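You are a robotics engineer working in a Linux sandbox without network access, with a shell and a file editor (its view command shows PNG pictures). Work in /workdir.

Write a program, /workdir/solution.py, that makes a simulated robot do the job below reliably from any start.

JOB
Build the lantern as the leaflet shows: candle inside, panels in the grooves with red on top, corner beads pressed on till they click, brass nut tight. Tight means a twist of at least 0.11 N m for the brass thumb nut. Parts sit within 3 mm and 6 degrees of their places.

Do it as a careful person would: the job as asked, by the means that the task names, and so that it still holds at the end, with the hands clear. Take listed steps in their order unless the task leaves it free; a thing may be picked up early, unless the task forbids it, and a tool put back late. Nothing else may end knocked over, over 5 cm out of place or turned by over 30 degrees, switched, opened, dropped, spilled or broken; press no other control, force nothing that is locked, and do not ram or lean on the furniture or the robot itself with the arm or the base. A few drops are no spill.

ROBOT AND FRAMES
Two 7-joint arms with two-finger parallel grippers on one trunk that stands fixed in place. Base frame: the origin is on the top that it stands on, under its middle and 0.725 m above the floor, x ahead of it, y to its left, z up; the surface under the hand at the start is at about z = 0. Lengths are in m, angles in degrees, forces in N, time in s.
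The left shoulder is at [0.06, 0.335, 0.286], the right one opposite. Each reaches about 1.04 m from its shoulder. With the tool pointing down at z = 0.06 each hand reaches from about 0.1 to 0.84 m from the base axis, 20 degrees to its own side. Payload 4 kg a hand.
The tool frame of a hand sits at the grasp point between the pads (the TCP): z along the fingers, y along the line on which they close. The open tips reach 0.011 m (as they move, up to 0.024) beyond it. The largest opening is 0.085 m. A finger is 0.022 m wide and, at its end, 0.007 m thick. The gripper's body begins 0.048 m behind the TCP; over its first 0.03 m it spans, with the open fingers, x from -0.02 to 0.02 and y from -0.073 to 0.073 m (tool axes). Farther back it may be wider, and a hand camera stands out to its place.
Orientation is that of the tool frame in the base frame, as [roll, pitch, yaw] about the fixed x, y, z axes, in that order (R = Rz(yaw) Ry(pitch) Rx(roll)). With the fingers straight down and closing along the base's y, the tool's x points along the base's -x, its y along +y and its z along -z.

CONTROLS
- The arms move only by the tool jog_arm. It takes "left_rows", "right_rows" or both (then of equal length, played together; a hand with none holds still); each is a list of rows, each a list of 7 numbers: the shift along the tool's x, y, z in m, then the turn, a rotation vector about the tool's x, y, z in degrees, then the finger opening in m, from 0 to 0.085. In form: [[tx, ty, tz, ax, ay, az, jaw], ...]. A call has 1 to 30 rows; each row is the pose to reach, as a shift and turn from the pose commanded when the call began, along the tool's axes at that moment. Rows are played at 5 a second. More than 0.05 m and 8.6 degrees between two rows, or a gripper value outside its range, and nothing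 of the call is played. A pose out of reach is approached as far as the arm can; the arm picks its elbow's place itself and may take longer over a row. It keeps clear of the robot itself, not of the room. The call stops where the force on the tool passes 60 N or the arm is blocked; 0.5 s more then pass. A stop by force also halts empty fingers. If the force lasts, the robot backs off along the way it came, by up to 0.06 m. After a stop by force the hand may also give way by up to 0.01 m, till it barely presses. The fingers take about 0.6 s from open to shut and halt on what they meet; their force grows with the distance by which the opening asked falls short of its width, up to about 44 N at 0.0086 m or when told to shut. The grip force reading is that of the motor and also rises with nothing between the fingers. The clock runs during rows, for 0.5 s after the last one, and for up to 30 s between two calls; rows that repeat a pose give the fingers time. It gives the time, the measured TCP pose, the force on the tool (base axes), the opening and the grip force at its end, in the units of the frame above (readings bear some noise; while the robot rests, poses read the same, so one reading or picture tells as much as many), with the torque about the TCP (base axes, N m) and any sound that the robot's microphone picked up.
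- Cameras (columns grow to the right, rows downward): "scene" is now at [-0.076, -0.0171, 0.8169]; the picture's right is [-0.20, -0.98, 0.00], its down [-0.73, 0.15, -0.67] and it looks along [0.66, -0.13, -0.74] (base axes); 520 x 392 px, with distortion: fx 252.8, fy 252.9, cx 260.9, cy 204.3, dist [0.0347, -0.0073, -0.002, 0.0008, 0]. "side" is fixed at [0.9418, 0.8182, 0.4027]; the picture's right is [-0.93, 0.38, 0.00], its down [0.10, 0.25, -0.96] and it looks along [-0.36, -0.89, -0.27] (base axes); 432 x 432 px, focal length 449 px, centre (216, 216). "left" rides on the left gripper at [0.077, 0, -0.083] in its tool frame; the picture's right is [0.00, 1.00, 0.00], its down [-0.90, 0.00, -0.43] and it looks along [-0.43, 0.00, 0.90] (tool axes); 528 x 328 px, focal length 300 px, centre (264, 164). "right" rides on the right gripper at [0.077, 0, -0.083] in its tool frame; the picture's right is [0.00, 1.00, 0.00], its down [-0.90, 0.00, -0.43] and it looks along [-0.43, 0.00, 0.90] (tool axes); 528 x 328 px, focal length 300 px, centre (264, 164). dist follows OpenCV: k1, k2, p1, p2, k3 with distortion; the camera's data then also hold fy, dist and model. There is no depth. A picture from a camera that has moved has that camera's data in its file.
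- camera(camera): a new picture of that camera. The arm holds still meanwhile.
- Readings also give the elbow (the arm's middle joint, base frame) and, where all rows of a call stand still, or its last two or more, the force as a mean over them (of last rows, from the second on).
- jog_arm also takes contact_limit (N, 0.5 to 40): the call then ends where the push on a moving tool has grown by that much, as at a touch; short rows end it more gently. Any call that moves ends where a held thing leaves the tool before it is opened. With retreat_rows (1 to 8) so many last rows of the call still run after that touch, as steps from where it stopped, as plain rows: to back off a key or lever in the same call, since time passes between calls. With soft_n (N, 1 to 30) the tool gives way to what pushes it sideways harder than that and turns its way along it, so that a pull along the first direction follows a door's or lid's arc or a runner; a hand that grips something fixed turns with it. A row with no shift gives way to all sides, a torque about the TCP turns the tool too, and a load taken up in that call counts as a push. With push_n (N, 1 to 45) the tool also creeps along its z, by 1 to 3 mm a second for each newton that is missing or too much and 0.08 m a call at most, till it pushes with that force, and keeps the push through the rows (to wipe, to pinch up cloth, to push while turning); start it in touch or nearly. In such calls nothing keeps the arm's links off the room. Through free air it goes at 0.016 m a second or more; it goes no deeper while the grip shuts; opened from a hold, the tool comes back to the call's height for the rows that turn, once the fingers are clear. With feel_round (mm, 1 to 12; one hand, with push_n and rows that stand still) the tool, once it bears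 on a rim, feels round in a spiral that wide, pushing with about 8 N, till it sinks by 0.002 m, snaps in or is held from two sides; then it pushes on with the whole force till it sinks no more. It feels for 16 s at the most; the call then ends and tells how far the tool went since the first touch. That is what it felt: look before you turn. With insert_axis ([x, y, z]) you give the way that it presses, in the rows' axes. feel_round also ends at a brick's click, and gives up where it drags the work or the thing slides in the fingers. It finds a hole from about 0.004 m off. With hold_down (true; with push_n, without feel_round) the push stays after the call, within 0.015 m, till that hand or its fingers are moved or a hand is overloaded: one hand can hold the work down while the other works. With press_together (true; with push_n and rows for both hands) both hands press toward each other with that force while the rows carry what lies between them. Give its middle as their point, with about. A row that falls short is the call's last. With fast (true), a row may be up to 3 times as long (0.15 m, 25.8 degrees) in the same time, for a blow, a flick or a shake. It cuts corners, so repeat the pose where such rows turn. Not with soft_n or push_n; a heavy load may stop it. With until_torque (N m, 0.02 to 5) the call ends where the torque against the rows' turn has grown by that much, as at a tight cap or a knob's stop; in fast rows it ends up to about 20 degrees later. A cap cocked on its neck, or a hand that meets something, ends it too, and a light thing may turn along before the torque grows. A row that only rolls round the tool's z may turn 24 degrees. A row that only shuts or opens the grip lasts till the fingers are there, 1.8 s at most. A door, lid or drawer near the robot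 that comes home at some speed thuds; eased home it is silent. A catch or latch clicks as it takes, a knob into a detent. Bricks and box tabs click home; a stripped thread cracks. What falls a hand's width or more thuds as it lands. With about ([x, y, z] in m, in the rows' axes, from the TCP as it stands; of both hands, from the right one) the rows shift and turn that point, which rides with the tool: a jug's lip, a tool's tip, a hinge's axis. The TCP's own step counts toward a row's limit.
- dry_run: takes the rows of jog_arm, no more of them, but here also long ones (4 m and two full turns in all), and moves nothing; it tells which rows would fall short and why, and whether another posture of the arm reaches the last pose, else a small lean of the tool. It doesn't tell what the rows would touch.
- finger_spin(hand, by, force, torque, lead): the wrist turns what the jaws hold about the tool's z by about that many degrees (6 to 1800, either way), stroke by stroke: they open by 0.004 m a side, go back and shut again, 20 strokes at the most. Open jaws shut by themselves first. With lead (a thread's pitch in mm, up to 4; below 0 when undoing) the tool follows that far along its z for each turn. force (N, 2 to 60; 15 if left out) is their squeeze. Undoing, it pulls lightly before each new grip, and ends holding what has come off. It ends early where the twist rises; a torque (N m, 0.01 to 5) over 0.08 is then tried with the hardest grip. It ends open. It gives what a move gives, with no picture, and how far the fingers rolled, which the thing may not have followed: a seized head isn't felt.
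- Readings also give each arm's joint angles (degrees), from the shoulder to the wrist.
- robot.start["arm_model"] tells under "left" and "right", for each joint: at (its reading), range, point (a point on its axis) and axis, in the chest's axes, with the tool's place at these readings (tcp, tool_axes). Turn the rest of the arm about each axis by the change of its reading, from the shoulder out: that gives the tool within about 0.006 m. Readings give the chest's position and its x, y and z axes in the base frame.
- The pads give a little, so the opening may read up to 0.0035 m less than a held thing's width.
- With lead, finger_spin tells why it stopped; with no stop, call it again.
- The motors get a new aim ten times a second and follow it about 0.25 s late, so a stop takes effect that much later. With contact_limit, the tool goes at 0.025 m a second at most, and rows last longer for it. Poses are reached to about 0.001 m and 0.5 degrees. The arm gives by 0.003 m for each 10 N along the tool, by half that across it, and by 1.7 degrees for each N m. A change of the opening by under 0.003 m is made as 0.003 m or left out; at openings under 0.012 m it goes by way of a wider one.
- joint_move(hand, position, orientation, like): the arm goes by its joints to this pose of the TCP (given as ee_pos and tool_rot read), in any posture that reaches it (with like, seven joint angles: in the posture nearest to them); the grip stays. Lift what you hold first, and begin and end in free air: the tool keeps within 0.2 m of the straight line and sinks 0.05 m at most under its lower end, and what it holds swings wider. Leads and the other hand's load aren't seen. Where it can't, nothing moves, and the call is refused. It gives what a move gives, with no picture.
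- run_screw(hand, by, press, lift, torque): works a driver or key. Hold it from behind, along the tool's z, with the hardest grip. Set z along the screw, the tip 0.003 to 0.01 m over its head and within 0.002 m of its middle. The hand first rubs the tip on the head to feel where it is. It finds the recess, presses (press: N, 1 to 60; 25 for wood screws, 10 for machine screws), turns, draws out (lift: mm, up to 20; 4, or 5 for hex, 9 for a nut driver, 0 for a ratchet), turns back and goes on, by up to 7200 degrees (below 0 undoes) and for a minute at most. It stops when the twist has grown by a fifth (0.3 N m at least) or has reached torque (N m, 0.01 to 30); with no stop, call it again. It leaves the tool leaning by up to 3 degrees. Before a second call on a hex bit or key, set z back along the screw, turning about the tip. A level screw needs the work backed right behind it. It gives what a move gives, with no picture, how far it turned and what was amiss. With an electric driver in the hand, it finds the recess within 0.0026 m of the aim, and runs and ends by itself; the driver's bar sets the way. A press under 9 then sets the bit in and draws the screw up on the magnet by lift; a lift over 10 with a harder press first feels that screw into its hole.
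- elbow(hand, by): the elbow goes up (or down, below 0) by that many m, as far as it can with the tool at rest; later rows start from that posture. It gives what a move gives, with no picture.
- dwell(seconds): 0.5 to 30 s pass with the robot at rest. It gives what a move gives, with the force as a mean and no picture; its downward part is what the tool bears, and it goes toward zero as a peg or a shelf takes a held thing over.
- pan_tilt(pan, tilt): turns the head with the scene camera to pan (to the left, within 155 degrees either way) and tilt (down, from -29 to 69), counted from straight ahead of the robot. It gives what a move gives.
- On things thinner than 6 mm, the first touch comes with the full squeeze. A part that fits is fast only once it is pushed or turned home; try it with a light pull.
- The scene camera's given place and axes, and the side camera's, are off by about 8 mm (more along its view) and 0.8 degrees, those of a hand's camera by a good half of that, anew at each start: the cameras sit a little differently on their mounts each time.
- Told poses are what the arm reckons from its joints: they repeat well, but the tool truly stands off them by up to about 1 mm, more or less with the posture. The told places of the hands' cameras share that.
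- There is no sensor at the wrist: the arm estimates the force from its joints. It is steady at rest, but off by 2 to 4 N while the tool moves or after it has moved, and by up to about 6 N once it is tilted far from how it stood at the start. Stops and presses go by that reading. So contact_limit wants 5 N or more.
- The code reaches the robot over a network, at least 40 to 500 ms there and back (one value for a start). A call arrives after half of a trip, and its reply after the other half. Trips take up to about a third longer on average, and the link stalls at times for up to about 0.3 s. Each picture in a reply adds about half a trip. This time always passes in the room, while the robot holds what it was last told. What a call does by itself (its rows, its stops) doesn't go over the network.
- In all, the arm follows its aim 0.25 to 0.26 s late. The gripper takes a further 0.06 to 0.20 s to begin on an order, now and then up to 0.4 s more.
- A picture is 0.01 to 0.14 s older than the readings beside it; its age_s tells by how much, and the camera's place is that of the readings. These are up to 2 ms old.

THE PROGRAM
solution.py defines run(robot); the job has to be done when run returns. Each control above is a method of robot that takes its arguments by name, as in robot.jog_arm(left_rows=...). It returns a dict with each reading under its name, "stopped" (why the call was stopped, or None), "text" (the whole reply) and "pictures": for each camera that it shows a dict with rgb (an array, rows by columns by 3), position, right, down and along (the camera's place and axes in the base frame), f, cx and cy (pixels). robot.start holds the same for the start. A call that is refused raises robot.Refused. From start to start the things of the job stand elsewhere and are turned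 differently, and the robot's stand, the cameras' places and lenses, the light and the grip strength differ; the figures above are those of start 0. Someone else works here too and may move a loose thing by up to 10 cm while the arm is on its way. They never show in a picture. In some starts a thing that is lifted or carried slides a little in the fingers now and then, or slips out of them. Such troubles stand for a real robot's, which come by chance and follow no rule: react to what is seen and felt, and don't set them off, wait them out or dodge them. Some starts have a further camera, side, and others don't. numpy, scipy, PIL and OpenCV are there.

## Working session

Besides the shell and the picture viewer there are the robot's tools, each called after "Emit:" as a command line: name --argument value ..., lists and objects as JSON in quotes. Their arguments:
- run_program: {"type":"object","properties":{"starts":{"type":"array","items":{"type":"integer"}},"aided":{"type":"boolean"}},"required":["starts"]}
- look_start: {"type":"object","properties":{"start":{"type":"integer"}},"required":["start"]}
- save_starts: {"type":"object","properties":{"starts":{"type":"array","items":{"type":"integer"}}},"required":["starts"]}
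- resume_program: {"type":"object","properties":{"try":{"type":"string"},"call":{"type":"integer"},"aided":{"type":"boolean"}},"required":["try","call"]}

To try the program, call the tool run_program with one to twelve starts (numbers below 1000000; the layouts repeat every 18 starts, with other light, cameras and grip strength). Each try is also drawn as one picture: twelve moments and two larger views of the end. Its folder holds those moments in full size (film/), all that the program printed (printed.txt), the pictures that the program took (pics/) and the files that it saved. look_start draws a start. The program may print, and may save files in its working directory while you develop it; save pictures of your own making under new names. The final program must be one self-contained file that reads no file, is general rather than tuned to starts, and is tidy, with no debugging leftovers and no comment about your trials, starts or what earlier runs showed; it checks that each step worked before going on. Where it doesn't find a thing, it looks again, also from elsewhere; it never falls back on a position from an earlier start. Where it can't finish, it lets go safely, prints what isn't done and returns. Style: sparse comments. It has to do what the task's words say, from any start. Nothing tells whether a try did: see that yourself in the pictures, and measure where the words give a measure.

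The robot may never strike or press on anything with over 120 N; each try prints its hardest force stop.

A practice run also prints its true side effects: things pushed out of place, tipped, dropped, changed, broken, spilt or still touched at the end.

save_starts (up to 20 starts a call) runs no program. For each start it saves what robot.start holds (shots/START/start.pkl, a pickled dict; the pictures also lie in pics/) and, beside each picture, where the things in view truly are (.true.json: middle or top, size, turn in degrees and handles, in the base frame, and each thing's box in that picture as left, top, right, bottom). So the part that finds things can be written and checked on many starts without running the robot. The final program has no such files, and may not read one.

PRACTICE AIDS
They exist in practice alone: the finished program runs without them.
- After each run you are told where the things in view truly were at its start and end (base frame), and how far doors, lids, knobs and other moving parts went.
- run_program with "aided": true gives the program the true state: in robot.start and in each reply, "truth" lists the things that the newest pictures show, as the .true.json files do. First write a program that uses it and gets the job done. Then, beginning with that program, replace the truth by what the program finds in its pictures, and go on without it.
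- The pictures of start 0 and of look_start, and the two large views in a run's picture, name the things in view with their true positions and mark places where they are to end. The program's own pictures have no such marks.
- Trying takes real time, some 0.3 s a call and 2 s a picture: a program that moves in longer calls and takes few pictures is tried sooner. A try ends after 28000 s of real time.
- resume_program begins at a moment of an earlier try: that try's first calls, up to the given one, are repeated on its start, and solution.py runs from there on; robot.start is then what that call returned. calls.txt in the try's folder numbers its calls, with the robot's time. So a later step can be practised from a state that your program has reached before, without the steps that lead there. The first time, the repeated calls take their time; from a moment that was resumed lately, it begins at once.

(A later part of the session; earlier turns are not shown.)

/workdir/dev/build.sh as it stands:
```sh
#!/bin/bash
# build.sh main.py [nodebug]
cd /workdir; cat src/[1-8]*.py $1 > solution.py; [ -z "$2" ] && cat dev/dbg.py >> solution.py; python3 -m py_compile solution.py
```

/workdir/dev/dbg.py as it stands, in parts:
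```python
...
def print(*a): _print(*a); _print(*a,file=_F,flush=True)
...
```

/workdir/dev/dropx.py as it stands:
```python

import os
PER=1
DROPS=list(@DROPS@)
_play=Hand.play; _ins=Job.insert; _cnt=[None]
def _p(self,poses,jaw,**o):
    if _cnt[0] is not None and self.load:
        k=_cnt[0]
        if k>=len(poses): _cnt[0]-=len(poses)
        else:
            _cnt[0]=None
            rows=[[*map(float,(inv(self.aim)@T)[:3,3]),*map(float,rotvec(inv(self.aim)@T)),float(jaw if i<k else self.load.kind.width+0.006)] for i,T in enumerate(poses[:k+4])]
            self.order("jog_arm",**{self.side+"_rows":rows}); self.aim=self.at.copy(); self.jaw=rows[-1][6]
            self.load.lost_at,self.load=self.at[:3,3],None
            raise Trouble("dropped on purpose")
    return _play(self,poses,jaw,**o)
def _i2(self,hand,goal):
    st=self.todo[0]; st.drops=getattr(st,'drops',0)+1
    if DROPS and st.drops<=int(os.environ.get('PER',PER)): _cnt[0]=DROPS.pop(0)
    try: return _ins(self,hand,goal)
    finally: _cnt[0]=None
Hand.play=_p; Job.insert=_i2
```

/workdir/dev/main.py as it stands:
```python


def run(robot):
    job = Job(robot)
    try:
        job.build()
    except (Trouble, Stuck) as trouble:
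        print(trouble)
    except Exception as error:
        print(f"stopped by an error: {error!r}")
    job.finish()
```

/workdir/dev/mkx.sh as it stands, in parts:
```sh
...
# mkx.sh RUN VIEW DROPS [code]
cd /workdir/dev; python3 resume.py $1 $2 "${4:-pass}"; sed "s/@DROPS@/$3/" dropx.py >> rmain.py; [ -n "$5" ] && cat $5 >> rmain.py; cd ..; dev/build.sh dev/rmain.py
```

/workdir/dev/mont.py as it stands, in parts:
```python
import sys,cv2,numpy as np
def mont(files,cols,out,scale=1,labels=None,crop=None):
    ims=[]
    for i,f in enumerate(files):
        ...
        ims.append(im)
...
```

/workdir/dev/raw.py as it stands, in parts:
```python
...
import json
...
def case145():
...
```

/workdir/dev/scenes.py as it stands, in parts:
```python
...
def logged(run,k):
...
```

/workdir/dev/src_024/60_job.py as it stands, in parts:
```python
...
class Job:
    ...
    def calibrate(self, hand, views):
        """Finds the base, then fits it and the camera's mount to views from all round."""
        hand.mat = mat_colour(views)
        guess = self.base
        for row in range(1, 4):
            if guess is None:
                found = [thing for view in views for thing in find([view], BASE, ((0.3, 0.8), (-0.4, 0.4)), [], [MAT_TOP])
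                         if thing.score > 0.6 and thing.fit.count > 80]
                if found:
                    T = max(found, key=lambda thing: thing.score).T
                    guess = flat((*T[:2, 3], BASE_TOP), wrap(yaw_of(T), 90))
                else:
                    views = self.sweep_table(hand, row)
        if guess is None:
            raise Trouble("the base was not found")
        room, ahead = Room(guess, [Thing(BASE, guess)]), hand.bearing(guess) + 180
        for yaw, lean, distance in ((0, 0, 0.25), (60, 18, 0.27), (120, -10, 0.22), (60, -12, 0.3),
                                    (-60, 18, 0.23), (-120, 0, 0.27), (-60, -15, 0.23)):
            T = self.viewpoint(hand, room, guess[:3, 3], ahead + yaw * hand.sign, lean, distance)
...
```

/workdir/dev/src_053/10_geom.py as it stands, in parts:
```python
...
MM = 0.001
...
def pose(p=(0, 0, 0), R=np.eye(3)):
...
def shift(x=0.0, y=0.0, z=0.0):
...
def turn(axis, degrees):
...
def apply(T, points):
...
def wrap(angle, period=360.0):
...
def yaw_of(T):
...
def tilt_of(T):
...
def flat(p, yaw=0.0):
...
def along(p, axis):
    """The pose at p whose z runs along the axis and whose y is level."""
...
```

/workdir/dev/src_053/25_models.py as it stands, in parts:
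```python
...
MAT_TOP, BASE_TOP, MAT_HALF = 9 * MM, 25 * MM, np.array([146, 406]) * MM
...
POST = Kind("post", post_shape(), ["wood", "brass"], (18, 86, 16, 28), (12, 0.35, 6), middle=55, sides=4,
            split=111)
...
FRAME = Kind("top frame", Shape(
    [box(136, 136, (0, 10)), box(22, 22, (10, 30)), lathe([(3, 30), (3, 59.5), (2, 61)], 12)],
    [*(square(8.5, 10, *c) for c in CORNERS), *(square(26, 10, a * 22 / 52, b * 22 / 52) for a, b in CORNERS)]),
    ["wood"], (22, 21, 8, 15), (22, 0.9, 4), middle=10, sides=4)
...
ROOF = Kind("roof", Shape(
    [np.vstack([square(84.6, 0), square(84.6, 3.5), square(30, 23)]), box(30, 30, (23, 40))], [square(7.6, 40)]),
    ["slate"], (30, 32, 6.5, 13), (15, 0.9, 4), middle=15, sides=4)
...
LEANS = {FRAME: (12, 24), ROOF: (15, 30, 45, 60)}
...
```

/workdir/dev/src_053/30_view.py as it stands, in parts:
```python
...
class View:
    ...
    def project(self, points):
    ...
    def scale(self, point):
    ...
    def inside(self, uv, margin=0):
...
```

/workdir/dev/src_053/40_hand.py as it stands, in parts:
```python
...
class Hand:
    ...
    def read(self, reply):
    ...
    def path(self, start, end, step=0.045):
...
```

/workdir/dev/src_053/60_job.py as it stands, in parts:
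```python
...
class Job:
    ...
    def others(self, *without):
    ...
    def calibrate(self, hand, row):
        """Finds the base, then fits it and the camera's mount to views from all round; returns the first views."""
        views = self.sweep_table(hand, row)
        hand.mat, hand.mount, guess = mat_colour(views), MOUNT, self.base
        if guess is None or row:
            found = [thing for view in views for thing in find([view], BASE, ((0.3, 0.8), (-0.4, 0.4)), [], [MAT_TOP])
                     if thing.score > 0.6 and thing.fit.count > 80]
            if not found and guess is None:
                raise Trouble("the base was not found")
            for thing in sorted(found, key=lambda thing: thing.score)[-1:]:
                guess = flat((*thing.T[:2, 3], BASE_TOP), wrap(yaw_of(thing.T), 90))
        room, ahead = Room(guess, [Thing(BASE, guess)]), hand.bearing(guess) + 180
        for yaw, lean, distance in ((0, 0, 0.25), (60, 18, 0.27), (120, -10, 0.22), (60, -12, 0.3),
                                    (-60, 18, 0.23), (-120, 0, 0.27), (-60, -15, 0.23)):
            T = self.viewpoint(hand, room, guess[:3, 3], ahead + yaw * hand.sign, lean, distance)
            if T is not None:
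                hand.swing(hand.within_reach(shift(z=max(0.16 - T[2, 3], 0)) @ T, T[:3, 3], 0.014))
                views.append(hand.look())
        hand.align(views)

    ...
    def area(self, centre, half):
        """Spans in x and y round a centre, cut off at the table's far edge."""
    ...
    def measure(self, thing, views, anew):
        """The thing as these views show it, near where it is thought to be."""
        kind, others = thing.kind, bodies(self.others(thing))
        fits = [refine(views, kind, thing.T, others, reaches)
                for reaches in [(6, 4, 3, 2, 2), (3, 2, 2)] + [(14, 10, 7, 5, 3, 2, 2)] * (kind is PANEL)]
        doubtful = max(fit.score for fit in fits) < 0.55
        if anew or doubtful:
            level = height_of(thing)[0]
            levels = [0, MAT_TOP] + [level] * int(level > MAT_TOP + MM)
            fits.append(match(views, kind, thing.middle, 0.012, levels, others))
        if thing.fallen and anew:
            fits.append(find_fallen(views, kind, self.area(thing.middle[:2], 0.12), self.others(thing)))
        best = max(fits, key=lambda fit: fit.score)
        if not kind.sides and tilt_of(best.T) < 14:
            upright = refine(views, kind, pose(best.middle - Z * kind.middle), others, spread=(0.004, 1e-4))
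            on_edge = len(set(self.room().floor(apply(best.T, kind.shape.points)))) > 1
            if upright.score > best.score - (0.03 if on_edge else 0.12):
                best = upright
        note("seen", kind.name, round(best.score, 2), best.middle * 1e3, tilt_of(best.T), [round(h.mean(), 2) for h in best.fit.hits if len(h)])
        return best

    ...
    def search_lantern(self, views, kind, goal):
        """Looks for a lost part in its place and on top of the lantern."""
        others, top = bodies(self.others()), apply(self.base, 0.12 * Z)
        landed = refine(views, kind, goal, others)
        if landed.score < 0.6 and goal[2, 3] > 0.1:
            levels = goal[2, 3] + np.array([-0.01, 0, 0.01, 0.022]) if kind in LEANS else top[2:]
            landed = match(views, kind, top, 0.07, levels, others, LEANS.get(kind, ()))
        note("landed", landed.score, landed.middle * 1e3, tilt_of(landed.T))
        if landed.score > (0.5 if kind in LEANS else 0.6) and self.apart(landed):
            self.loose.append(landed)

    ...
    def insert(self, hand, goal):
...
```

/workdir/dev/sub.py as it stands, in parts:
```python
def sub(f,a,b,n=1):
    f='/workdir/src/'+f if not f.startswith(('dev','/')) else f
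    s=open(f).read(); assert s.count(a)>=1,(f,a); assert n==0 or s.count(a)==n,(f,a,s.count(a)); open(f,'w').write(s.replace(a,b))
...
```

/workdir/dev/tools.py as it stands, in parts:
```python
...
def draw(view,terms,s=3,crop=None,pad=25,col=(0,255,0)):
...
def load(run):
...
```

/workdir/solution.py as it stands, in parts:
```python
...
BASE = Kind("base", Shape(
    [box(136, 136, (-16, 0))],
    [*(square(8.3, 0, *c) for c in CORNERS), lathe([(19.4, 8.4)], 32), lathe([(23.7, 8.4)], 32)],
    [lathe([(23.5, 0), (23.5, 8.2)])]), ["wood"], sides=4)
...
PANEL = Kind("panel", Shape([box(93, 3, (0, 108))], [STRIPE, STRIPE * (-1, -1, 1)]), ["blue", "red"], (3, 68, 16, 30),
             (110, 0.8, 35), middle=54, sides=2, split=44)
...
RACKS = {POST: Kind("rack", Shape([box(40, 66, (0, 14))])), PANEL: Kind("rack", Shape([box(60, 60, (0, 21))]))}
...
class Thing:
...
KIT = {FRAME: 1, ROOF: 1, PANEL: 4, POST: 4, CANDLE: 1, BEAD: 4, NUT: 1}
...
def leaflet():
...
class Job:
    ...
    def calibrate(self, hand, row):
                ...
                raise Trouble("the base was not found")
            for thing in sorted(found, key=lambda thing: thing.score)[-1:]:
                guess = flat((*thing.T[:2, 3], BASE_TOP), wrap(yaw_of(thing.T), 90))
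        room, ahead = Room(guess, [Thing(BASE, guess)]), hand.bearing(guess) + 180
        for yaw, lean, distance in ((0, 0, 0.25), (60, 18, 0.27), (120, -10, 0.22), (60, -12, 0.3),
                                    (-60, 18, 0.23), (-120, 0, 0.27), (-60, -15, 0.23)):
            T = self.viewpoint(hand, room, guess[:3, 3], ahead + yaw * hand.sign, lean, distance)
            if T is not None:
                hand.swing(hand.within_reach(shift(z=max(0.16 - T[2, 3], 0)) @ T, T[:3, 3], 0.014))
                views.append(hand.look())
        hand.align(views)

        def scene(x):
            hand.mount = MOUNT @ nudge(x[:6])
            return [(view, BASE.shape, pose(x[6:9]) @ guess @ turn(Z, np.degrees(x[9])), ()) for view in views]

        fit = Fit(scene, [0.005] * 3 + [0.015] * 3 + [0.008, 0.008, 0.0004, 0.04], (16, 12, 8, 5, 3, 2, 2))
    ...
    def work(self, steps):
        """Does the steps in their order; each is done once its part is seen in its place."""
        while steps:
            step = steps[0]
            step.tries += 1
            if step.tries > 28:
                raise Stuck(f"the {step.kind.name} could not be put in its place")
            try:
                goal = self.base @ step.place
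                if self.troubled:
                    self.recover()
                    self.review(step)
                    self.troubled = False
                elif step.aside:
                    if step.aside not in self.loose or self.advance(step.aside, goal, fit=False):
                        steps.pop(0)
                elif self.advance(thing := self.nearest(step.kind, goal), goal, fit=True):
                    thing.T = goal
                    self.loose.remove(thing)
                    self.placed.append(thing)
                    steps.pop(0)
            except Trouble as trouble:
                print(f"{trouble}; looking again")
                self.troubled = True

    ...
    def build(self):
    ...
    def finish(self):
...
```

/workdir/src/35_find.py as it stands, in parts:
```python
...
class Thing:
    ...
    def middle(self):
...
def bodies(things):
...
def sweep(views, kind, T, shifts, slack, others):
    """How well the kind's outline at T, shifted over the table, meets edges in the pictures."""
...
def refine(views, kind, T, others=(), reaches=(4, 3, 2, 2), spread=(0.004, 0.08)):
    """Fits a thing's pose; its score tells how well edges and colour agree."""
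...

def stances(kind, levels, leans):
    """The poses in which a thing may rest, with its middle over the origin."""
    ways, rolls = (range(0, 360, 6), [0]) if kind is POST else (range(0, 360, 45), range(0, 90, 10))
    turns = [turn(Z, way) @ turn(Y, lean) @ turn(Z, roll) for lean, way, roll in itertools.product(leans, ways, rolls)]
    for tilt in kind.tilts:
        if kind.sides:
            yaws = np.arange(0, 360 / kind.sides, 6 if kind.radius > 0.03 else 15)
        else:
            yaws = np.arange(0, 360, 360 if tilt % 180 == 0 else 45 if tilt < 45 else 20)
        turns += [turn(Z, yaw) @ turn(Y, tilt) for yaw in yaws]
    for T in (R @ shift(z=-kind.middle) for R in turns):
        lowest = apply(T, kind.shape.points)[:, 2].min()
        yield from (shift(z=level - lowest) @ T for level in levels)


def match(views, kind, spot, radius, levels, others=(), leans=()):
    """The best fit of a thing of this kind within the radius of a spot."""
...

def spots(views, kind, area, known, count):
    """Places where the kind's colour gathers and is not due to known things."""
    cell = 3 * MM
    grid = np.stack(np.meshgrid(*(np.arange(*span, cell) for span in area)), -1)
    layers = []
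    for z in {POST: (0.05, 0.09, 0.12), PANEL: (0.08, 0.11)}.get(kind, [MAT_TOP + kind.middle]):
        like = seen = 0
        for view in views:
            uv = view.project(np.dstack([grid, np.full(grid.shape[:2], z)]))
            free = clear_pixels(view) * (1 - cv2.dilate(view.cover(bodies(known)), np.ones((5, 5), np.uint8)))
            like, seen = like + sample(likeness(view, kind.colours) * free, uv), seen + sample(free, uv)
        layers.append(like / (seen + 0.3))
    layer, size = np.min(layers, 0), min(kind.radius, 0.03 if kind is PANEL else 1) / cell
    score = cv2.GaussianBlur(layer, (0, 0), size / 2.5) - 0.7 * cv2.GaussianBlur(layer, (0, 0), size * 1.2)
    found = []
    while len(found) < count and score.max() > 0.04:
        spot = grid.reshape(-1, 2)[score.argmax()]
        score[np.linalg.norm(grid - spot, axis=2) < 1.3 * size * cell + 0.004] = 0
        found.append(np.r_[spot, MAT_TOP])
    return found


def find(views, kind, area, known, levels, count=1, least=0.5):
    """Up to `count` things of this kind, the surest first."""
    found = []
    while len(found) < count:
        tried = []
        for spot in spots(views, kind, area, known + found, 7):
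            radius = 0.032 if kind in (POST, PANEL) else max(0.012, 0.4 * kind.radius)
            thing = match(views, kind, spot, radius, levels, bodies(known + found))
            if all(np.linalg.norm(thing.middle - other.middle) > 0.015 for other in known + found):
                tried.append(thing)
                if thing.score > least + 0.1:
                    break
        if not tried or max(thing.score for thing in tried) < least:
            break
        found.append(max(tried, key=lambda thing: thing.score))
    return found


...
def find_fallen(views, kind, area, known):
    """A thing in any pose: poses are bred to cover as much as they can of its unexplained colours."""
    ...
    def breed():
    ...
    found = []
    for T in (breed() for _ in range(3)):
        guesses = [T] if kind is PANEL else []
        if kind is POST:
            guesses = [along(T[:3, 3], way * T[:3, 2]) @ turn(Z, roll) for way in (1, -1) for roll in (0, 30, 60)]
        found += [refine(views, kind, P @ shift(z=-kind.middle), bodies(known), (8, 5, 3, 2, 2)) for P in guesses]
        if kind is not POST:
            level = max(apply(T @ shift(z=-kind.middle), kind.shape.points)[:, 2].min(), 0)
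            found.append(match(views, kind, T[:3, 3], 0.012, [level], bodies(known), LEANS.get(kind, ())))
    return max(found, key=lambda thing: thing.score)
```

View /workdir/v/a.png

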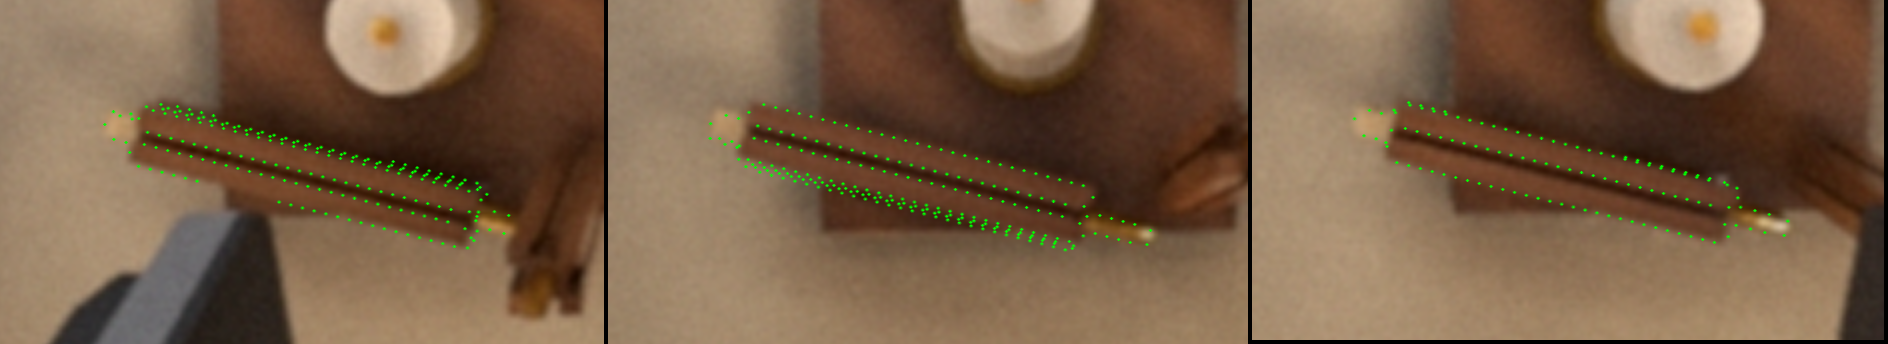

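```bash
cd /workdir/dev; cat > p13.py <<'E'
from scenes import *
import re
cases=[]
for f in sorted(glob.glob('../runs/0[3-5]*/trace.txt')):
    run=f.split('/')[2]; L=[l for l in open(f) if not l.startswith('  .')]
    for i,l in enumerate(L):
        if ' landed ' in l and i+1<len(L) and 'fallen post' in L[i+1]: cases.append((run,int(l.split()[1][1:]),L[i+1].split('fallen post')[1].strip()))
print(len(cases))
for run,k,txt in cases[int(sys.argv[1])::2][:7]:
    job=logged(run,k); H,V=load(run); j=k
    b=job.base[:3,3]; j=next(i for i in (k-5,k-2) if i>=0 and V[i].e['held'] is None and all(V[q].e['at'][2,3]>.28 for q in range(i,k+1)))
    views=V[j:k+1]; job.loose=[t for t in job.loose if t.kind is not POST or not t.fallen]; others=bodies(job.others()); t0=time.time()
    a=match(views,POST,b,.1,[BASE_TOP],others,(90,)); c=match(views,POST,b,.13,[MAT_TOP],others,(78,102))
    print(run,k,len(views),txt,'|',round(a.score,2),(a.middle*1e3).round(),round(tilt_of(a.T)),'|',round(c.score,2),(c.middle*1e3).round(),round(tilt_of(c.T)),round(time.time()-t0),flush=True)
E
(timeout 560 python3 p13.py 0 > /tmp/a0 2>&1 &  timeout 560 python3 p13.py 1 > /tmp/a1 2>&1; wait); cat /tmp/a0 /tmp/a1
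```

```text
5
040_start120 78 6 0.144 [632.  268.2  56. ] 95.291 | 0.51 [ 497. -135.   93.] 1 | 0.51 [ 495. -133.   75.] 0 99
041_start93 30 6 0.027 [454.8 235.8  89.1] 135.513 | 0.48 [552.  67.  90.] 1 | 0.68 [551.  67.  80.] 0 101
051_start129 52 6 0.809 [516.2 168.8  18.9] 89.962 | 0.47 [552.  68.  91.] 1 | 0.6 [514. 145.  26.] 102 95
5
041_start93 8 6 0.75 [534.9 257.7  21. ] 89.627 | 0.26 [512.  78.  32.] 89 | 0.27 [445. -75.  27.] 99 103
041_start93 72 3 0.771 [415.9  91.   18.4] 89.445 | 0.55 [413.  70.  23.] 90 | 0.62 [551.  67.  77.] 1 52
```

```bash
cd /workdir; python3 - <<'E'
import sys; sys.path.insert(0,'dev')
from sub import sub,between
f='35_find.py'
s=open('/workdir/src/'+f).read()
a=s.index('def stances('); b=s.index('def spots(')
s=s[:a]+'''def surest(things):
    return max(things, key=lambda thing: thing.score)


def stances(kind, askew=False):
    """The ways a thing may be turned when it rests on a level face or, if askew, also on other things."""
    turns = [turn(Z, way) @ turn(Y, lean) @ turn(Z, roll) for lean in LEANS.get(kind, ()) if askew
             for way in range(0, 360, 45) for roll in range(0, 90, 10)]
    for tilt in kind.tilts:
        if kind.sides:
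            yaws = np.arange(0, 360 / kind.sides, 6 if kind.radius > 0.03 else 15)
        else:
            yaws = np.arange(0, 360, 360 if tilt % 180 == 0 else 45 if tilt < 45 else 20)
        turns += [turn(Z, yaw) @ turn(Y, tilt) for yaw in yaws]
    return turns


def match(views, kind, spot, radius, levels, others=(), turns=None):
    """The best fit of a thing of this kind that rests on one of the levels within the radius of a spot."""
    slack, turns = max(1.5 * MM, 0.06 * kind.radius), turns or stances(kind)
    steps = np.arange(-(radius // slack), radius // slack + 1) * slack
    shifts = np.array([(x, y, 0) for x in steps for y in steps if np.hypot(x, y) <= radius])
    views = [view for view in views
             if view.inside(view.project([*spot[:2], levels[0]]), -radius * view.scale(spot))] or views
    found = []
    for R, level in itertools.product(turns, levels):
        T = R @ shift(z=-kind.middle)
        T = shift(*spot[:2], level - apply(T, kind.shape.points)[:, 2].min()) @ T
        scores = sweep(views, kind, T, shifts, slack, others)
        found.append((scores.max(), pose(shifts[scores.argmax()]) @ T))
    found = [T for _, T in sorted(found, key=lambda item: -item[0])]
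    best = found[:4 if len(turns) < 60 else 12] + [T for T in found if tilt_of(T) < 1][:1]
    reaches = (8, 5, 3, 2, 2) if slack > 2 * MM else (4, 3, 2, 2)
    return max((refine(views, kind, T, others, reaches) for T in best),
               key=lambda thing: thing.score + 0.04 * (tilt_of(thing.T) < 8))


'''+s[b:]
s+='''

def find_on_base(views, base, known):
    """A post that lies on the base or against its edge, where its colour does not set it off."""
    return surest(match(views, POST, base[:3, 3], radius, [level], bodies(known),
                        [turn(Z, way) @ turn(Y, lean) for way in range(0, 360, 6) for lean in leans])
                  for radius, level, leans in ((0.1, BASE_TOP, [90]), (0.13, MAT_TOP, [78, 102])))
'''
open('/workdir/src/'+f,'w').write(s)
sub(f,'bodies(known), LEANS.get(kind, ())))','bodies(known), stances(kind, askew=True)))')
sub(f,'return max(found, key=lambda thing: thing.score)','return surest(found)')
sub(f,'if not tried or max(thing.score for thing in tried) < least:','if not tried or surest(tried).score < least:')
sub(f,'found.append(max(tried, key=lambda thing: thing.score))','found.append(surest(tried))')
f='60_job.py'
sub(f,'''others, LEANS.get(kind, ()))
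''','''others, stances(kind, askew=True))
        elif landed.score < 0.6 and kind is POST:
            landed = find_fallen(views, POST, self.area(top[:2], 0.2), self.others())
            if landed.score < 0.65:
                landed = surest([landed, find_on_base(views[:3], self.base, self.others())])
''')
sub(f,'best = max(fits, key=lambda fit: fit.score)','best = surest(fits)')
sub(f,'''            for thing in sorted(found, key=lambda thing: thing.score)[-1:]:
                guess = flat((*thing.T[:2, 3], BASE_TOP), wrap(yaw_of(thing.T), 90))
''','''            if found:
                guess = flat((*surest(found).T[:2, 3], BASE_TOP), wrap(yaw_of(surest(found).T), 90))
''')
E
cd dev; cat > p12.py <<'E'
from raw import *
job,views=case145(); t0=time.time(); job.search_lantern(views,POST,job.base@job.todo[0].place); print([t.kind.name for t in job.loose],time.time()-t0)
job=logged('047_start93',5); H,V=load('047_start93'); job.loose=[t for t in job.loose if t.kind is not ROOF]; job.search_lantern(V[3:6],ROOF,job.base@job.todo[0].place)
job=logged('045_start93',5); H,V=load('045_start93'); job.loose=[t for t in job.loose if t.kind is not FRAME]; job.search_lantern(V[3:6],FRAME,job.base@job.todo[0].place)
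E
python3 p12.py; grep -v '^  \.' ../runs/050_start127/trace.txt | grep "move post\|placed post" | cut -c1-60; python3 - <<'E'
L=open('/workdir/runs/050_start127/trace.txt').read().split('\n')
for i,l in enumerate(L):
    if 'move post' in l: print([ (x.split()[1],x.split()[5]) for x in L[i+1:i+5] if x.startswith('  .')])
E
```

```text
landed 0.7503337592946174 [497.98  51.42  35.48] 89.65684672790805
['top frame', 'roof', 'panel', 'panel', 'panel', 'panel', 'bead', 'bead', 'bead', 'bead', 'nut', 'post'] 46.10940217971802
landed 0.584160143011364 [496.92  -8.94 189.44] 60.20042168244083
landed 0.7998637266364506 [502.24  -0.26 158.62] 14.06549345865446
#157 v42 move post left True True 0.1
#177 v45 placed post [-0.   0.4  1.3] [-0.1  0.2  1.3] 0.532
#188 v48 move post left True True 0.2
#210 v51 placed post [-0.1 -0.   1.1] [-0.1  0.   1.1] 0.045
#221 v54 move post left True True 0.2
#234 v57 placed post [-0.   0.1  0.8] [-0.2  0.1  0.8] 0.129
#245 v60 move post left True True 0.0
#257 v63 placed post [ 0.2 -0.6  0.9] [ 0.1 -0.5  0.9] 0.256
[('3', '[635.0,203.9,146.3]'), ('11', '[607.6,91.0,219.2]'), ('4', '[601.9,65.8,170.4]')]
[('3', '[635.2,264.5,146.5]'), ('15', '[608.6,25.6,315.3]'), ('9', '[603.1,-38.1,170.7]')]
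[('3', '[635.1,324.5,147.4]'), ('11', '[532.0,53.4,218.2]'), ('5', '[497.4,-37.7,169.5]')]
[('3', '[635.3,384.2,146.7]'), ('15', '[498.0,66.6,169.2]'), ('10', '[498.0,66.2,133.7]')]
```

```bash
cd /workdir/dev; python3 resume.py 050_start127 59 "job.search_table=lambda *a:None; keep=job.fixed,job.loose,job.placed; job.loose=[]; job.hands[0].move(shift(z=.1)@job.hands[0].aim,jaw=.085); job.hands[0].bias=job.hands[1].bias=np.zeros(3); [(h.read(h.reply),setattr(h,'aim',h.at.copy())) for h in job.hands]; job.prepare(); del job.search_table; job.fixed=job.fixed[:1]+keep[0][1:]; job.loose=keep[1]; job.troubled=True; [setattr(t,'lost_at',job.base[:3,3]) for t in job.loose if t.kind is POST]; job.todo=job.todo[:2]"; cd ..; dev/build.sh dev/rmain.py; sed -i 's/step.tries > 28/step.tries > 10/; s/max(0.16 - T\[2, 3\], 0)/max(0.21 - T[2, 3], 0)/' solution.py; grep -c "0.21 - T" solution.py
```

```text
view 59 is call 239 -> resume at call 238
1
```

Emit:
resume_program --try "054_start145" --call 246

```text
start 145: the program ran to its end; ended at 844 s after 165 calls; force stops 0; side effects: none; picture: runs/055_start145/film.png
truly, at the start (base frame, m): battery candle middle [0.741, 0.221, 0.019], turned 94.0 degrees; grooved post middle [0.635, 0.205, 0.083], turned 90.0 degrees; grooved post middle [0.635, 0.265, 0.083], turned 90.0 degrees; grooved post middle [0.635, 0.325, 0.083], turned 90.0 degrees; grooved post middle [0.635, 0.385, 0.083], turned 90.0 degrees; red and blue panel middle [0.495, 0.214, 0.063], turned 180.0 degrees; red and blue panel middle [0.495, 0.27, 0.063], turned 180.0 degrees; red and blue panel middle [0.495, 0.326, 0.063], turned 180.0 degrees; red and blue panel middle [0.495, 0.382, 0.063], turned 180.0 degrees;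 top frame middle [0.47, -0.189, 0.04], turned 109.0 degrees; lantern roof middle [0.473, -0.405, 0.028], turned 35.0 degrees; red corner bead middle [0.586, -0.088, 0.019], turned -132.0 degrees; red corner bead middle [0.69, -0.046, 0.019], turned 12.0 degrees; red corner bead middle [0.665, 0.043, 0.019], turned 17.0 degrees; red corner bead middle [0.693, -0.168, 0.019], turned 10.0 degrees; brass thumb nut middle [0.71, -0.324, 0.015], turned -103.0 degrees
truly, at the end (base frame, m): battery candle middle [0.55, 0.015, 0.056], turned 124.0 degrees; grooved post middle [0.602, 0.067, 0.085], turned 180.0 degrees; grooved post middle [0.602, -0.037, 0.085], turned -180.0 degrees; grooved post middle [0.498, -0.037, 0.085], turned 180.0 degrees; grooved post middle [0.498, 0.067, 0.085], turned 89.0 degrees; red and blue panel middle [0.551, -0.037, 0.079], turned -180.0 degrees; red and blue panel middle [0.495, 0.27, 0.063], turned -180.0 degrees; red and blue panel middle [0.495, 0.326, 0.063], turned -180.0 degrees; red and blue panel middle [0.495, 0.382, 0.063], turned -180.0 degrees; top frame middle [0.47, -0.189, 0.04], turned 109.0 degrees; lantern roof middle [0.473, -0.405, 0.028], turned 35.0 degrees; red corner bead middle [0.586, -0.088, 0.019], turned -132.0 degrees; red corner bead middle [0.69, -0.046, 0.019], turned 12.0 degrees; red corner bead middle [0.61, -0.305, 0.019], turned -14.0 degrees; red corner bead middle [0.693, -0.168, 0.019], turned 9.0 degrees; brass thumb nut middle [0.71, -0.324, 0.015], turned -103.0 degrees
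```

```bash
cd /workdir/dev; cat > multi.py <<'E'
"""multi.py RUN:placed:nsteps:drops,... -> rmain.py with deliberate drops (practice only)"""
from tools import *
S=[]
for a in sys.argv[1:]:
    run,n,m,d=a.split(':'); H,V=load(run)
    e=next(v.e for v in V if v.e['things'] and sum(g=='placed' for *_,g in v.e['things'])==int(n) and any(g=='fixed' and k=='rack' for k,_,g in v.e['things']))
    last={v.side:v.e for v in V}
    S.append(dict(t=e['t'],at=e['at'][:3,3].tolist(),m=int(m),drops=[int(x) for x in d.split(',')],hands={s:(l['mount'].tolist(),l['offset'].tolist(),l['mat'].tolist(),l['bias'].tolist(),l['lever'].tolist()) for s,l in last.items()},base=e['base'].tolist(),things=[(n,T.tolist(),g) for n,T,g in e['things']],active=e['side']))
    print(run,'resume at call',e['call']-1,'t',e['t'])
open('rmain.py','w').write(f'''
STS={S!r}
def run(robot):
    ST=min(STS,key=lambda s:abs(s['t']-robot.start['t'])); DROPS[:]=ST['drops']
    job=Job(robot); K={{k.name:k for k in [*KIT,BASE]}}; job.mat=job.base=np.array(ST['base'])
    for h in job.hands:
        h.mount,h.offset,h.mat,h.bias,h.lever=map(np.array,ST['hands'][h.side]); h.read(robot.start); h.aim=h.at.copy(); h.jaw=min(h.opening,.085)
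        if h.side==ST['active']: job.active=h
    for n,T,g in ST['things']:
        T=np.array(T); getattr(job,g).append(Thing(K.get(n) or RACKS[POST if T[0,3]>job.base[0,3] else PANEL],T))
    job.todo=leaflet()[len(job.placed):][:ST['m']]
    try: job.work(job.todo)
    except (Trouble,Stuck) as t: print(t)
    job.finish()
'''+open('dropx.py').read().replace('@DROPS@','[]'))
os.system('/workdir/dev/build.sh dev/rmain.py; sed -i "s/step.tries > 28/step.tries > 18/" /workdir/solution.py')
E
python3 multi.py 050_start124:1:4:9,10,9,11 050_start125:1:4:8,11,10,12
```

```text
050_start124 resume at call 102 t 177.3
050_start125 resume at call 79 t 163.2
```

Emit:
resume_program --try "050_start124" --call 102

```text
start 124: the program ran to its end; ended at 1647 s after 589 calls; force stops 0; side effects: none; picture: runs/056_start124/film.png
truly, at the start (base frame, m): battery candle middle [0.658, -0.089, 0.04], turned -165.0 degrees; grooved post middle [0.635, 0.205, 0.083], turned 90.0 degrees; grooved post middle [0.635, 0.265, 0.083], turned 90.0 degrees; grooved post middle [0.635, 0.325, 0.083], turned 90.0 degrees; grooved post middle [0.635, 0.385, 0.083], turned 90.0 degrees; red and blue panel middle [0.495, 0.214, 0.063], turned 180.0 degrees; red and blue panel middle [0.495, 0.27, 0.063], turned 180.0 degrees; red and blue panel middle [0.495, 0.326, 0.063], turned 180.0 degrees; red and blue panel middle [0.495, 0.382, 0.063], turned 180.0 degrees; top frame middle [0.478, -0.141, 0.04], turned 1.0 degrees; lantern roof middle [0.447, -0.416, 0.027], turned -152.0 degrees; red corner bead middle [0.618, -0.141, 0.019], turned -172.0 degrees; red corner bead middle [0.692, -0.349, 0.019], turned 131.0 degrees; red corner bead middle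 [0.654, 0.003, 0.019], turned -114.0 degrees; red corner bead middle [0.61, -0.384, 0.019], turned -18.0 degrees; brass thumb nut middle [0.693, -0.182, 0.024], turned 129.0 degrees
truly, at the end (base frame, m): battery candle middle [0.552, 0.016, 0.056], turned -148.0 degrees; grooved post middle [0.605, -0.035, 0.085], turned -180.0 degrees; grooved post middle [0.602, 0.069, 0.085], turned -178.0 degrees; grooved post middle [0.501, -0.037, 0.085], turned -178.0 degrees; grooved post middle [0.498, 0.067, 0.085], turned -179.0 degrees; red and blue panel middle [0.495, 0.214, 0.063], turned -180.0 degrees; red and blue panel middle [0.495, 0.27, 0.063], turned -180.0 degrees; red and blue panel middle [0.495, 0.326, 0.063], turned -180.0 degrees; red and blue panel middle [0.495, 0.382, 0.063], turned -180.0 degrees; top frame middle [0.478, -0.141, 0.04], turned 1.0 degrees; lantern roof middle [0.447, -0.416, 0.027], turned -152.0 degrees; red corner bead middle [0.618, -0.141, 0.019], turned -172.0 degrees; red corner bead middle [0.692, -0.349, 0.019], turned 131.0 degrees; red corner bead middle [0.64, -0.265, 0.019], turned -128.0 degrees; red corner bead middle [0.61, -0.384, 0.019], turned -18.0 degrees; brass thumb nut middle [0.693, -0.182, 0.024], turned 129.0 degrees
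dropped on purpose; looking again
dropped on purpose; looking again
the post does not sit right; looking again
dropped on purpose; looking again
dropped on purpose; looking again
the post is not where it was; looking again
```

Emit:
resume_program --try "050_start125" --call 79

```text
start 125: the program ran to its end; ended at 1107 s after 398 calls; force stops 0; side effects: none; picture: runs/057_start125/film.png
truly, at the start (base frame, m): battery candle middle [0.686, -0.125, 0.04], turned -39.0 degrees; grooved post middle [0.635, 0.105, 0.083], turned 90.0 degrees; grooved post middle [0.635, 0.165, 0.083], turned 90.0 degrees; grooved post middle [0.635, 0.225, 0.083], turned 90.0 degrees; grooved post middle [0.635, 0.285, 0.083], turned 90.0 degrees; red and blue panel middle [0.495, 0.114, 0.063], turned 180.0 degrees; red and blue panel middle [0.495, 0.17, 0.063], turned 180.0 degrees; red and blue panel middle [0.495, 0.226, 0.063], turned 180.0 degrees; red and blue panel middle [0.495, 0.282, 0.063], turned 180.0 degrees; top frame middle [0.49, -0.27, 0.04], turned 90.0 degrees; lantern roof middle [0.464, -0.41, 0.029], turned -10.0 degrees; red corner bead middle [0.587, -0.234, 0.019], turned 107.0 degrees; red corner bead middle [0.566, -0.455, 0.019], turned 107.0 degrees; red corner bead middle [0.689, -0.423, 0.019], turned -13.0 degrees; red corner bead middle [0.578, -0.38, 0.019], turned 97.0 degrees; brass thumb nut middle [0.593, -0.335, 0.024], turned -39.0 degrees
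truly, at the end (base frame, m): battery candle middle [0.55, -0.085, 0.056], turned -25.0 degrees; grooved post middle [0.602, -0.033, 0.085], turned 90.0 degrees; grooved post middle [0.602, -0.137, 0.085], turned -90.0 degrees; grooved post middle [0.498, -0.137, 0.085], turned 90.0 degrees; grooved post middle [0.498, -0.033, 0.085], turned -90.0 degrees; red and blue panel middle [0.495, 0.117, 0.063], turned -180.0 degrees; red and blue panel middle [0.495, 0.17, 0.063], turned -180.0 degrees; red and blue panel middle [0.495, 0.226, 0.063], turned -180.0 degrees; red and blue panel middle [0.495, 0.282, 0.063], turned -180.0 degrees; top frame middle [0.49, -0.27, 0.04], turned 90.0 degrees; lantern roof middle [0.464, -0.41, 0.029], turned -10.0 degrees; red corner bead middle [0.587, -0.234, 0.019], turned 107.0 degrees; red corner bead middle [0.566, -0.455, 0.019], turned 107.0 degrees; red corner bead middle [0.689, -0.423, 0.019], turned -13.0 degrees; red corner bead middle [0.578, -0.38, 0.019], turned 97.0 degrees; brass thumb nut middle [0.593, -0.335, 0.024], turned -39.0 degrees
dropped on purpose; looking again
dropped on purpose; looking again
dropped on purpose; looking again
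dropped on purpose; looking again
the post is not where it was; looking again
```

```bash
cd /workdir; grep -v '^  \.' runs/056_start124/trace.txt | grep -v " check \| load \| seen " | cut -c1-100 | awk '$3=="left"{printf " %.1f", $NF; next}{printf "\n%s",$0}'; echo; grep '^  \.' runs/056_start124/trace.txt | python3 -c "
import sys,re
for l in sys.stdin:
    F=eval(re.search(r'F(\[.*?\])',l).group(1))
    if max(abs(F[0]),abs(F[1]))>8 or abs(F[2])>17: print(l[:120])" | head
```

```text
#12 v2 move post left True True 0.1
dropped on purpose; looking again
#24 v5 base 0.77 413 [0.5 0.4] -0.125
#24 v5 landed 0.468 [620.5  60.4  31.7] 76.282
#24 v5 fallen post 0.058 [490.6 213.4  85. ] 50.71
#24 v5 fallen post 0.054 [501.3 240.8  88. ] 127.624
#37 v11 fallen post 0.064 [507.6 249.9 118.5] 66.463
#37 v11 fallen post 0.065 [505.3 244.7 115.3] 64.28
#50 v17 fallen post 0.071 [496.8 258.3  91.3] 85.185
#50 v17 fallen post 0.061 [494.  252.8  83.7] 88.58
#63 v23 fallen post 0.071 [496.4 272.   85.2] 84.711
#63 v23 fallen post 0.072 [496.1 272.7  88.8] 87.36
#76 v29 fallen post 0.054 [518.8 310.3 144.7] 75.097
#76 v29 fallen post 0.056 [514.1 311.2 134.4] 88.561
#86 v32 move post left True True 0.1 8.6 1.0
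#107 v36 placed post [-0.2  0.3  1.2] [-0.2  0.1  1.2] 0.129
#119 v39 move post left True True 0.2
dropped on purpose; looking again
#130 v42 base 0.753 384 [0.3 0.4] -0.052
#130 v42 landed 0.76 [638.2  64.7  19.8] 90.521
#130 v42 fallen post 0.05 [493.2 207.1  92.1] 50.978
#130 v42 fallen post 0.049 [497.9 220.4  96.7] 123.856
#143 v48 fallen post 0.065 [499.  251.1 100.7] 110.219
#143 v48 fallen post 0.064 [502.3 255.3 101.5] 106.106
#156 v54 fallen post 0.063 [489.3 260.6  72.5] 89.107
#156 v54 fallen post 0.05 [499.1 255.7  85.5] 79.598
#169 v60 fallen post 0.061 [497.8 255.2  88.6] 100.16
#169 v60 fallen post 0.059 [492.  266.8  73.4] 99.053
#182 v66 fallen post 0.062 [492.9 275.7  78.2] 89.767
#182 v66 fallen post 0.055 [506.7 315.7 122.4] 104.29
#199 v70 move post right False False 12.4
#226 v75 move post left True True 6.4 10.4 10.1 10.2 10.8 -0.0
the post does not sit right; looking again
#280 v82 base 0.746 364 [2.1 1.1] 1.691
#280 v82 fallen post 0.079 [485.5 213.1 114.9] 150.932
#280 v82 fallen post 0.763 [673.5 147.2  19.4] 91.182
#285 v84 placed post [-0.1 -0.9  0.8] [-0.1 -1.   0.8] 0.994
#300 v88 move post right False False 14.6
#326 v93 move post left True True 6.2
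dropped on purpose; looking again
#346 v99 base 0.779 647 [0.2 0.1] 0.065
#346 v99 landed 0.3 [548.9  75.7  38.5] 91.943
#346 v99 fallen post 0.834 [ 558.1 -237.3   18.6] 89.647
#359 v103 move post left True True 9.3 11.1 11.3 11.0 10.0 10.8 11.4 11.0 0.1
#414 v107 placed post [-0.6  0.5  0.9] [-0.6  0.3  0.9] 0.113
#426 v110 move post left True True 0.0
dropped on purpose; looking again
#437 v113 base 0.744 338 [-0.5  0.4] -0.338
#437 v113 landed 0.416 [383.5 -29.5  29. ] 111.125
#437 v113 fallen post 0.049 [496.2 221.2  93.9] 43.137
#437 v113 fallen post 0.517 [366.3  -1.7  48.3] 56.828
#450 v119 fallen post 0.063 [502.3 251.9  96. ] 105.926
#450 v119 fallen post 0.551 [363.4   0.1  46.2] 130.439
the post is not where it was; looking again
#474 v128 base 0.725 733 [-0.  -0.2] -0.38
#474 v128 landed 0.267 [386.6 -46.2  30.7] 106.848
#474 v128 fallen post 0.047 [502.3 214.7  78.3] 41.458
#474 v128 fallen post 0.47 [362.9   1.1  46.7] 62.114
#487 v134 fallen post 0.055 [495.6 215.1  67.6] 32.188
#487 v134 fallen post 0.443 [358.3  -1.7  19. ] 93.21
#500 v140 fallen post 0.066 [495.9 264.8  90.2] 90.537
#500 v140 fallen post 0.387 [361.  -10.9  12.8] 83.982
#513 v146 fallen post 0.051 [498.4 289.4  86.9] 90.083
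#513 v146 fallen post 0.55 [355.9  -0.9  10. ] 92.898
#528 v150 move post right False False 15.6
#556 v155 move post left True True 7.6 10.2 10.4 9.3 -0.4
#588 v159 placed post [0.1 0.4 0.8] [-0.   0.4  0.8] 0.258
```

```bash
cd /workdir/dev; cat > p14.py <<'E'
from scenes import *
run,k=sys.argv[1],int(sys.argv[2]); job=logged(run,k); H,V=load(run); views=V[k-2:k+1]; 
job.loose=[t for t in job.loose if not (t.kind is POST and t.T[1,3]<.22)]
a=find_fallen(views,POST,job.area(job.base[:2,3],.2),job.others()); b=find_on_base(views,job.base,job.others()); others=bodies(job.others())
for l in a,b: print(l.score,l.fit.quality,l.middle*1e3,tilt_of(l.T))
rows=[]
for l in a,b:
    ims=[]
    for v in views:
        u=v.project(b.middle).astype(int); c=(max(u[0]-70,0),max(u[1]-60,0)); im=draw(v,[(POST.shape,l.T,others)],s=3,crop=(*c,c[0]+140,c[1]+120)); ims.append(cv2.copyMakeBorder(im,0,360-im.shape[0],0,424-im.shape[1],0))
    rows.append(np.hstack(ims))
cv2.imwrite('/workdir/v/a.png',np.vstack(rows))
E
python3 p14.py 056_start124 5
```

```text
0.2235820938332004 0.22832235023955802 [588.39  17.11  26.4 ] 107.85913000062477
0.4675543709310666 0.5784448501462022 [620.51  60.39  31.72] 76.28208615437038
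```

View /workdir/v/a.png

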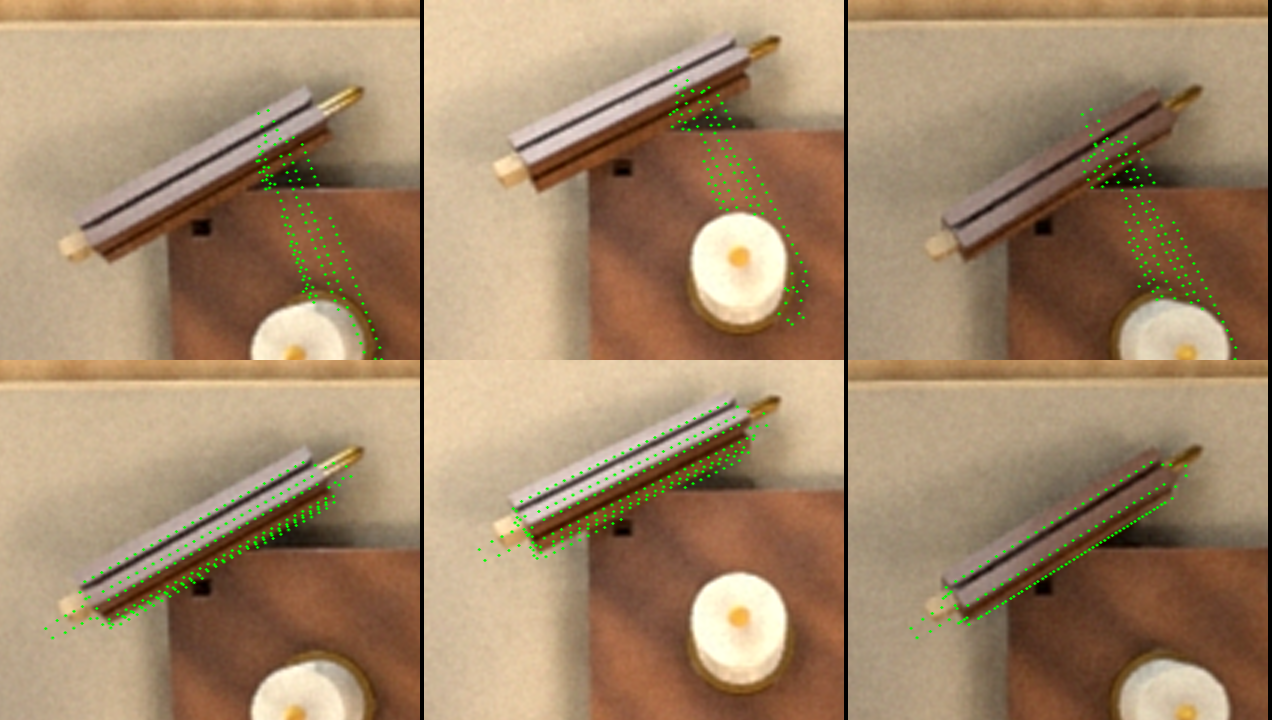

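```bash
cd /workdir; python3 - <<'E'
import sys; sys.path.insert(0,'dev')
from sub import sub,between
f='35_find.py'
s=open('/workdir/src/'+f).read()
a=s.index('''    found = []
    for T in (breed()''')
s=s[:a]+'''    found = []
    for T in (breed() @ shift(z=-kind.middle) for _ in range(3)):
        if kind is PANEL:
            found.append(refine(views, kind, T, bodies(known), (8, 5, 3, 2, 2)))
        if kind is POST:
            found.append(refit_post(views, T, known, [0]))
        else:
            level = max(apply(T, kind.shape.points)[:, 2].min(), 0)
            found.append(match(views, kind, apply(T, Z * kind.middle), 0.012, [level], bodies(known),
                               stances(kind, askew=True)))
    return surest(found)


def refit_post(views, T, known, slides=(-6, 0, 6)):
    """The best fit of a fallen post near this pose, either way round and at any roll."""
    guesses = (along(apply(T, Z * POST.middle), way * T[:3, 2]) @ turn(Z, roll) @ shift(z=slide * MM - POST.middle)
               for way, roll, slide in itertools.product((1, -1), (0, 30, 60), slides))
    return surest(refine(views, POST, guess, bodies(known), (8, 5, 3, 2, 2)) for guess in guesses)


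def find_on_base(views, base, known):
    """A post that lies on the base or against its edge, where its colour does not set it off."""
    found = [match(views, POST, base[:3, 3], radius, [level], bodies(known),
                   [turn(Z, way) @ turn(Y, lean) for way in range(0, 360, 6) for lean in leans])
             for radius, level, leans in ((0.1, BASE_TOP, [90]), (0.13, MAT_TOP, [78, 102]))]
    return surest(found + [refit_post(views, thing.T, known) for thing in found])
'''
open('/workdir/src/'+f,'w').write(s)
f='60_job.py'
sub(f,'''self.area(thing.middle[:2], 0.12), self.others(thing)))
''','''self.area(thing.middle[:2], 0.12), self.others(thing)))
            if kind is POST:
                fits.append(refit_post(views, surest(fits).T, self.others(thing)))
''')
sub(f,'if landed.score > (0.5 if kind in LEANS else 0.6) and','if landed.score > (0.5 if kind in (POST, *LEANS) else 0.6) and')
E
cd dev; time python3 p14.py 056_start124 5;  python3 p14.py 056_start124 113; python3 p14.py 056_start124 99; sed -n '/def search_lantern/,/def review/p' ../src/60_job.py
```

```text
0.2235820938332004 0.22832235023955802 [588.39  17.11  26.4 ] 107.85913000062477
0.5596480973253974 0.8351149532487807 [623.88  60.92  32.98] 102.92948793353108
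0.42360400679157956 0.43154658191892165 [391.35 -41.02  26.39] 106.10823779705304
0.4066035870894873 0.41427535288362854 [492.94  26.95  25.67] 101.96604501429212
0.13722853060664605 0.352180286676234 [496.58  79.17 215.73] 33.99021305720566
0.3847023966560616 0.39596197899721464 [586.18  38.84  36.1 ] 89.04234506200285
    def search_lantern(self, views, kind, goal):
        """Looks for a lost part in its place and on top of the lantern."""
        others, top = bodies(self.others()), apply(self.base, 0.12 * Z)
        landed = refine(views, kind, goal, others)
        if landed.score < 0.6 and goal[2, 3] > 0.1:
            levels = goal[2, 3] + np.array([-0.01, 0, 0.01, 0.022]) if kind in LEANS else top[2:]
            landed = match(views, kind, top, 0.07, levels, others, stances(kind, askew=True))
        elif landed.score < 0.6 and kind is POST:
            landed = find_fallen(views, POST, self.area(top[:2], 0.2), self.others())
            if landed.score < 0.65:
                landed = surest([landed, find_on_base(views[:3], self.base, self.others())])
        note("landed", landed.score, landed.middle * 1e3, tilt_of(landed.T))
        if landed.score > (0.5 if kind in (POST, *LEANS) else 0.6) and self.apart(landed):
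            self.loose.append(landed)

    def review(self, step):
real	0m56.348s
user	0m52.012s
sys	0m4.315s
```

```bash
cd /workdir/dev; python3 multi.py 050_start126:5:4:3,6,9,7 051_start129:5:4:7,4,11,9
```

```text
050_start126 resume at call 184 t 303.9
051_start129 resume at call 256 t 476.1
```

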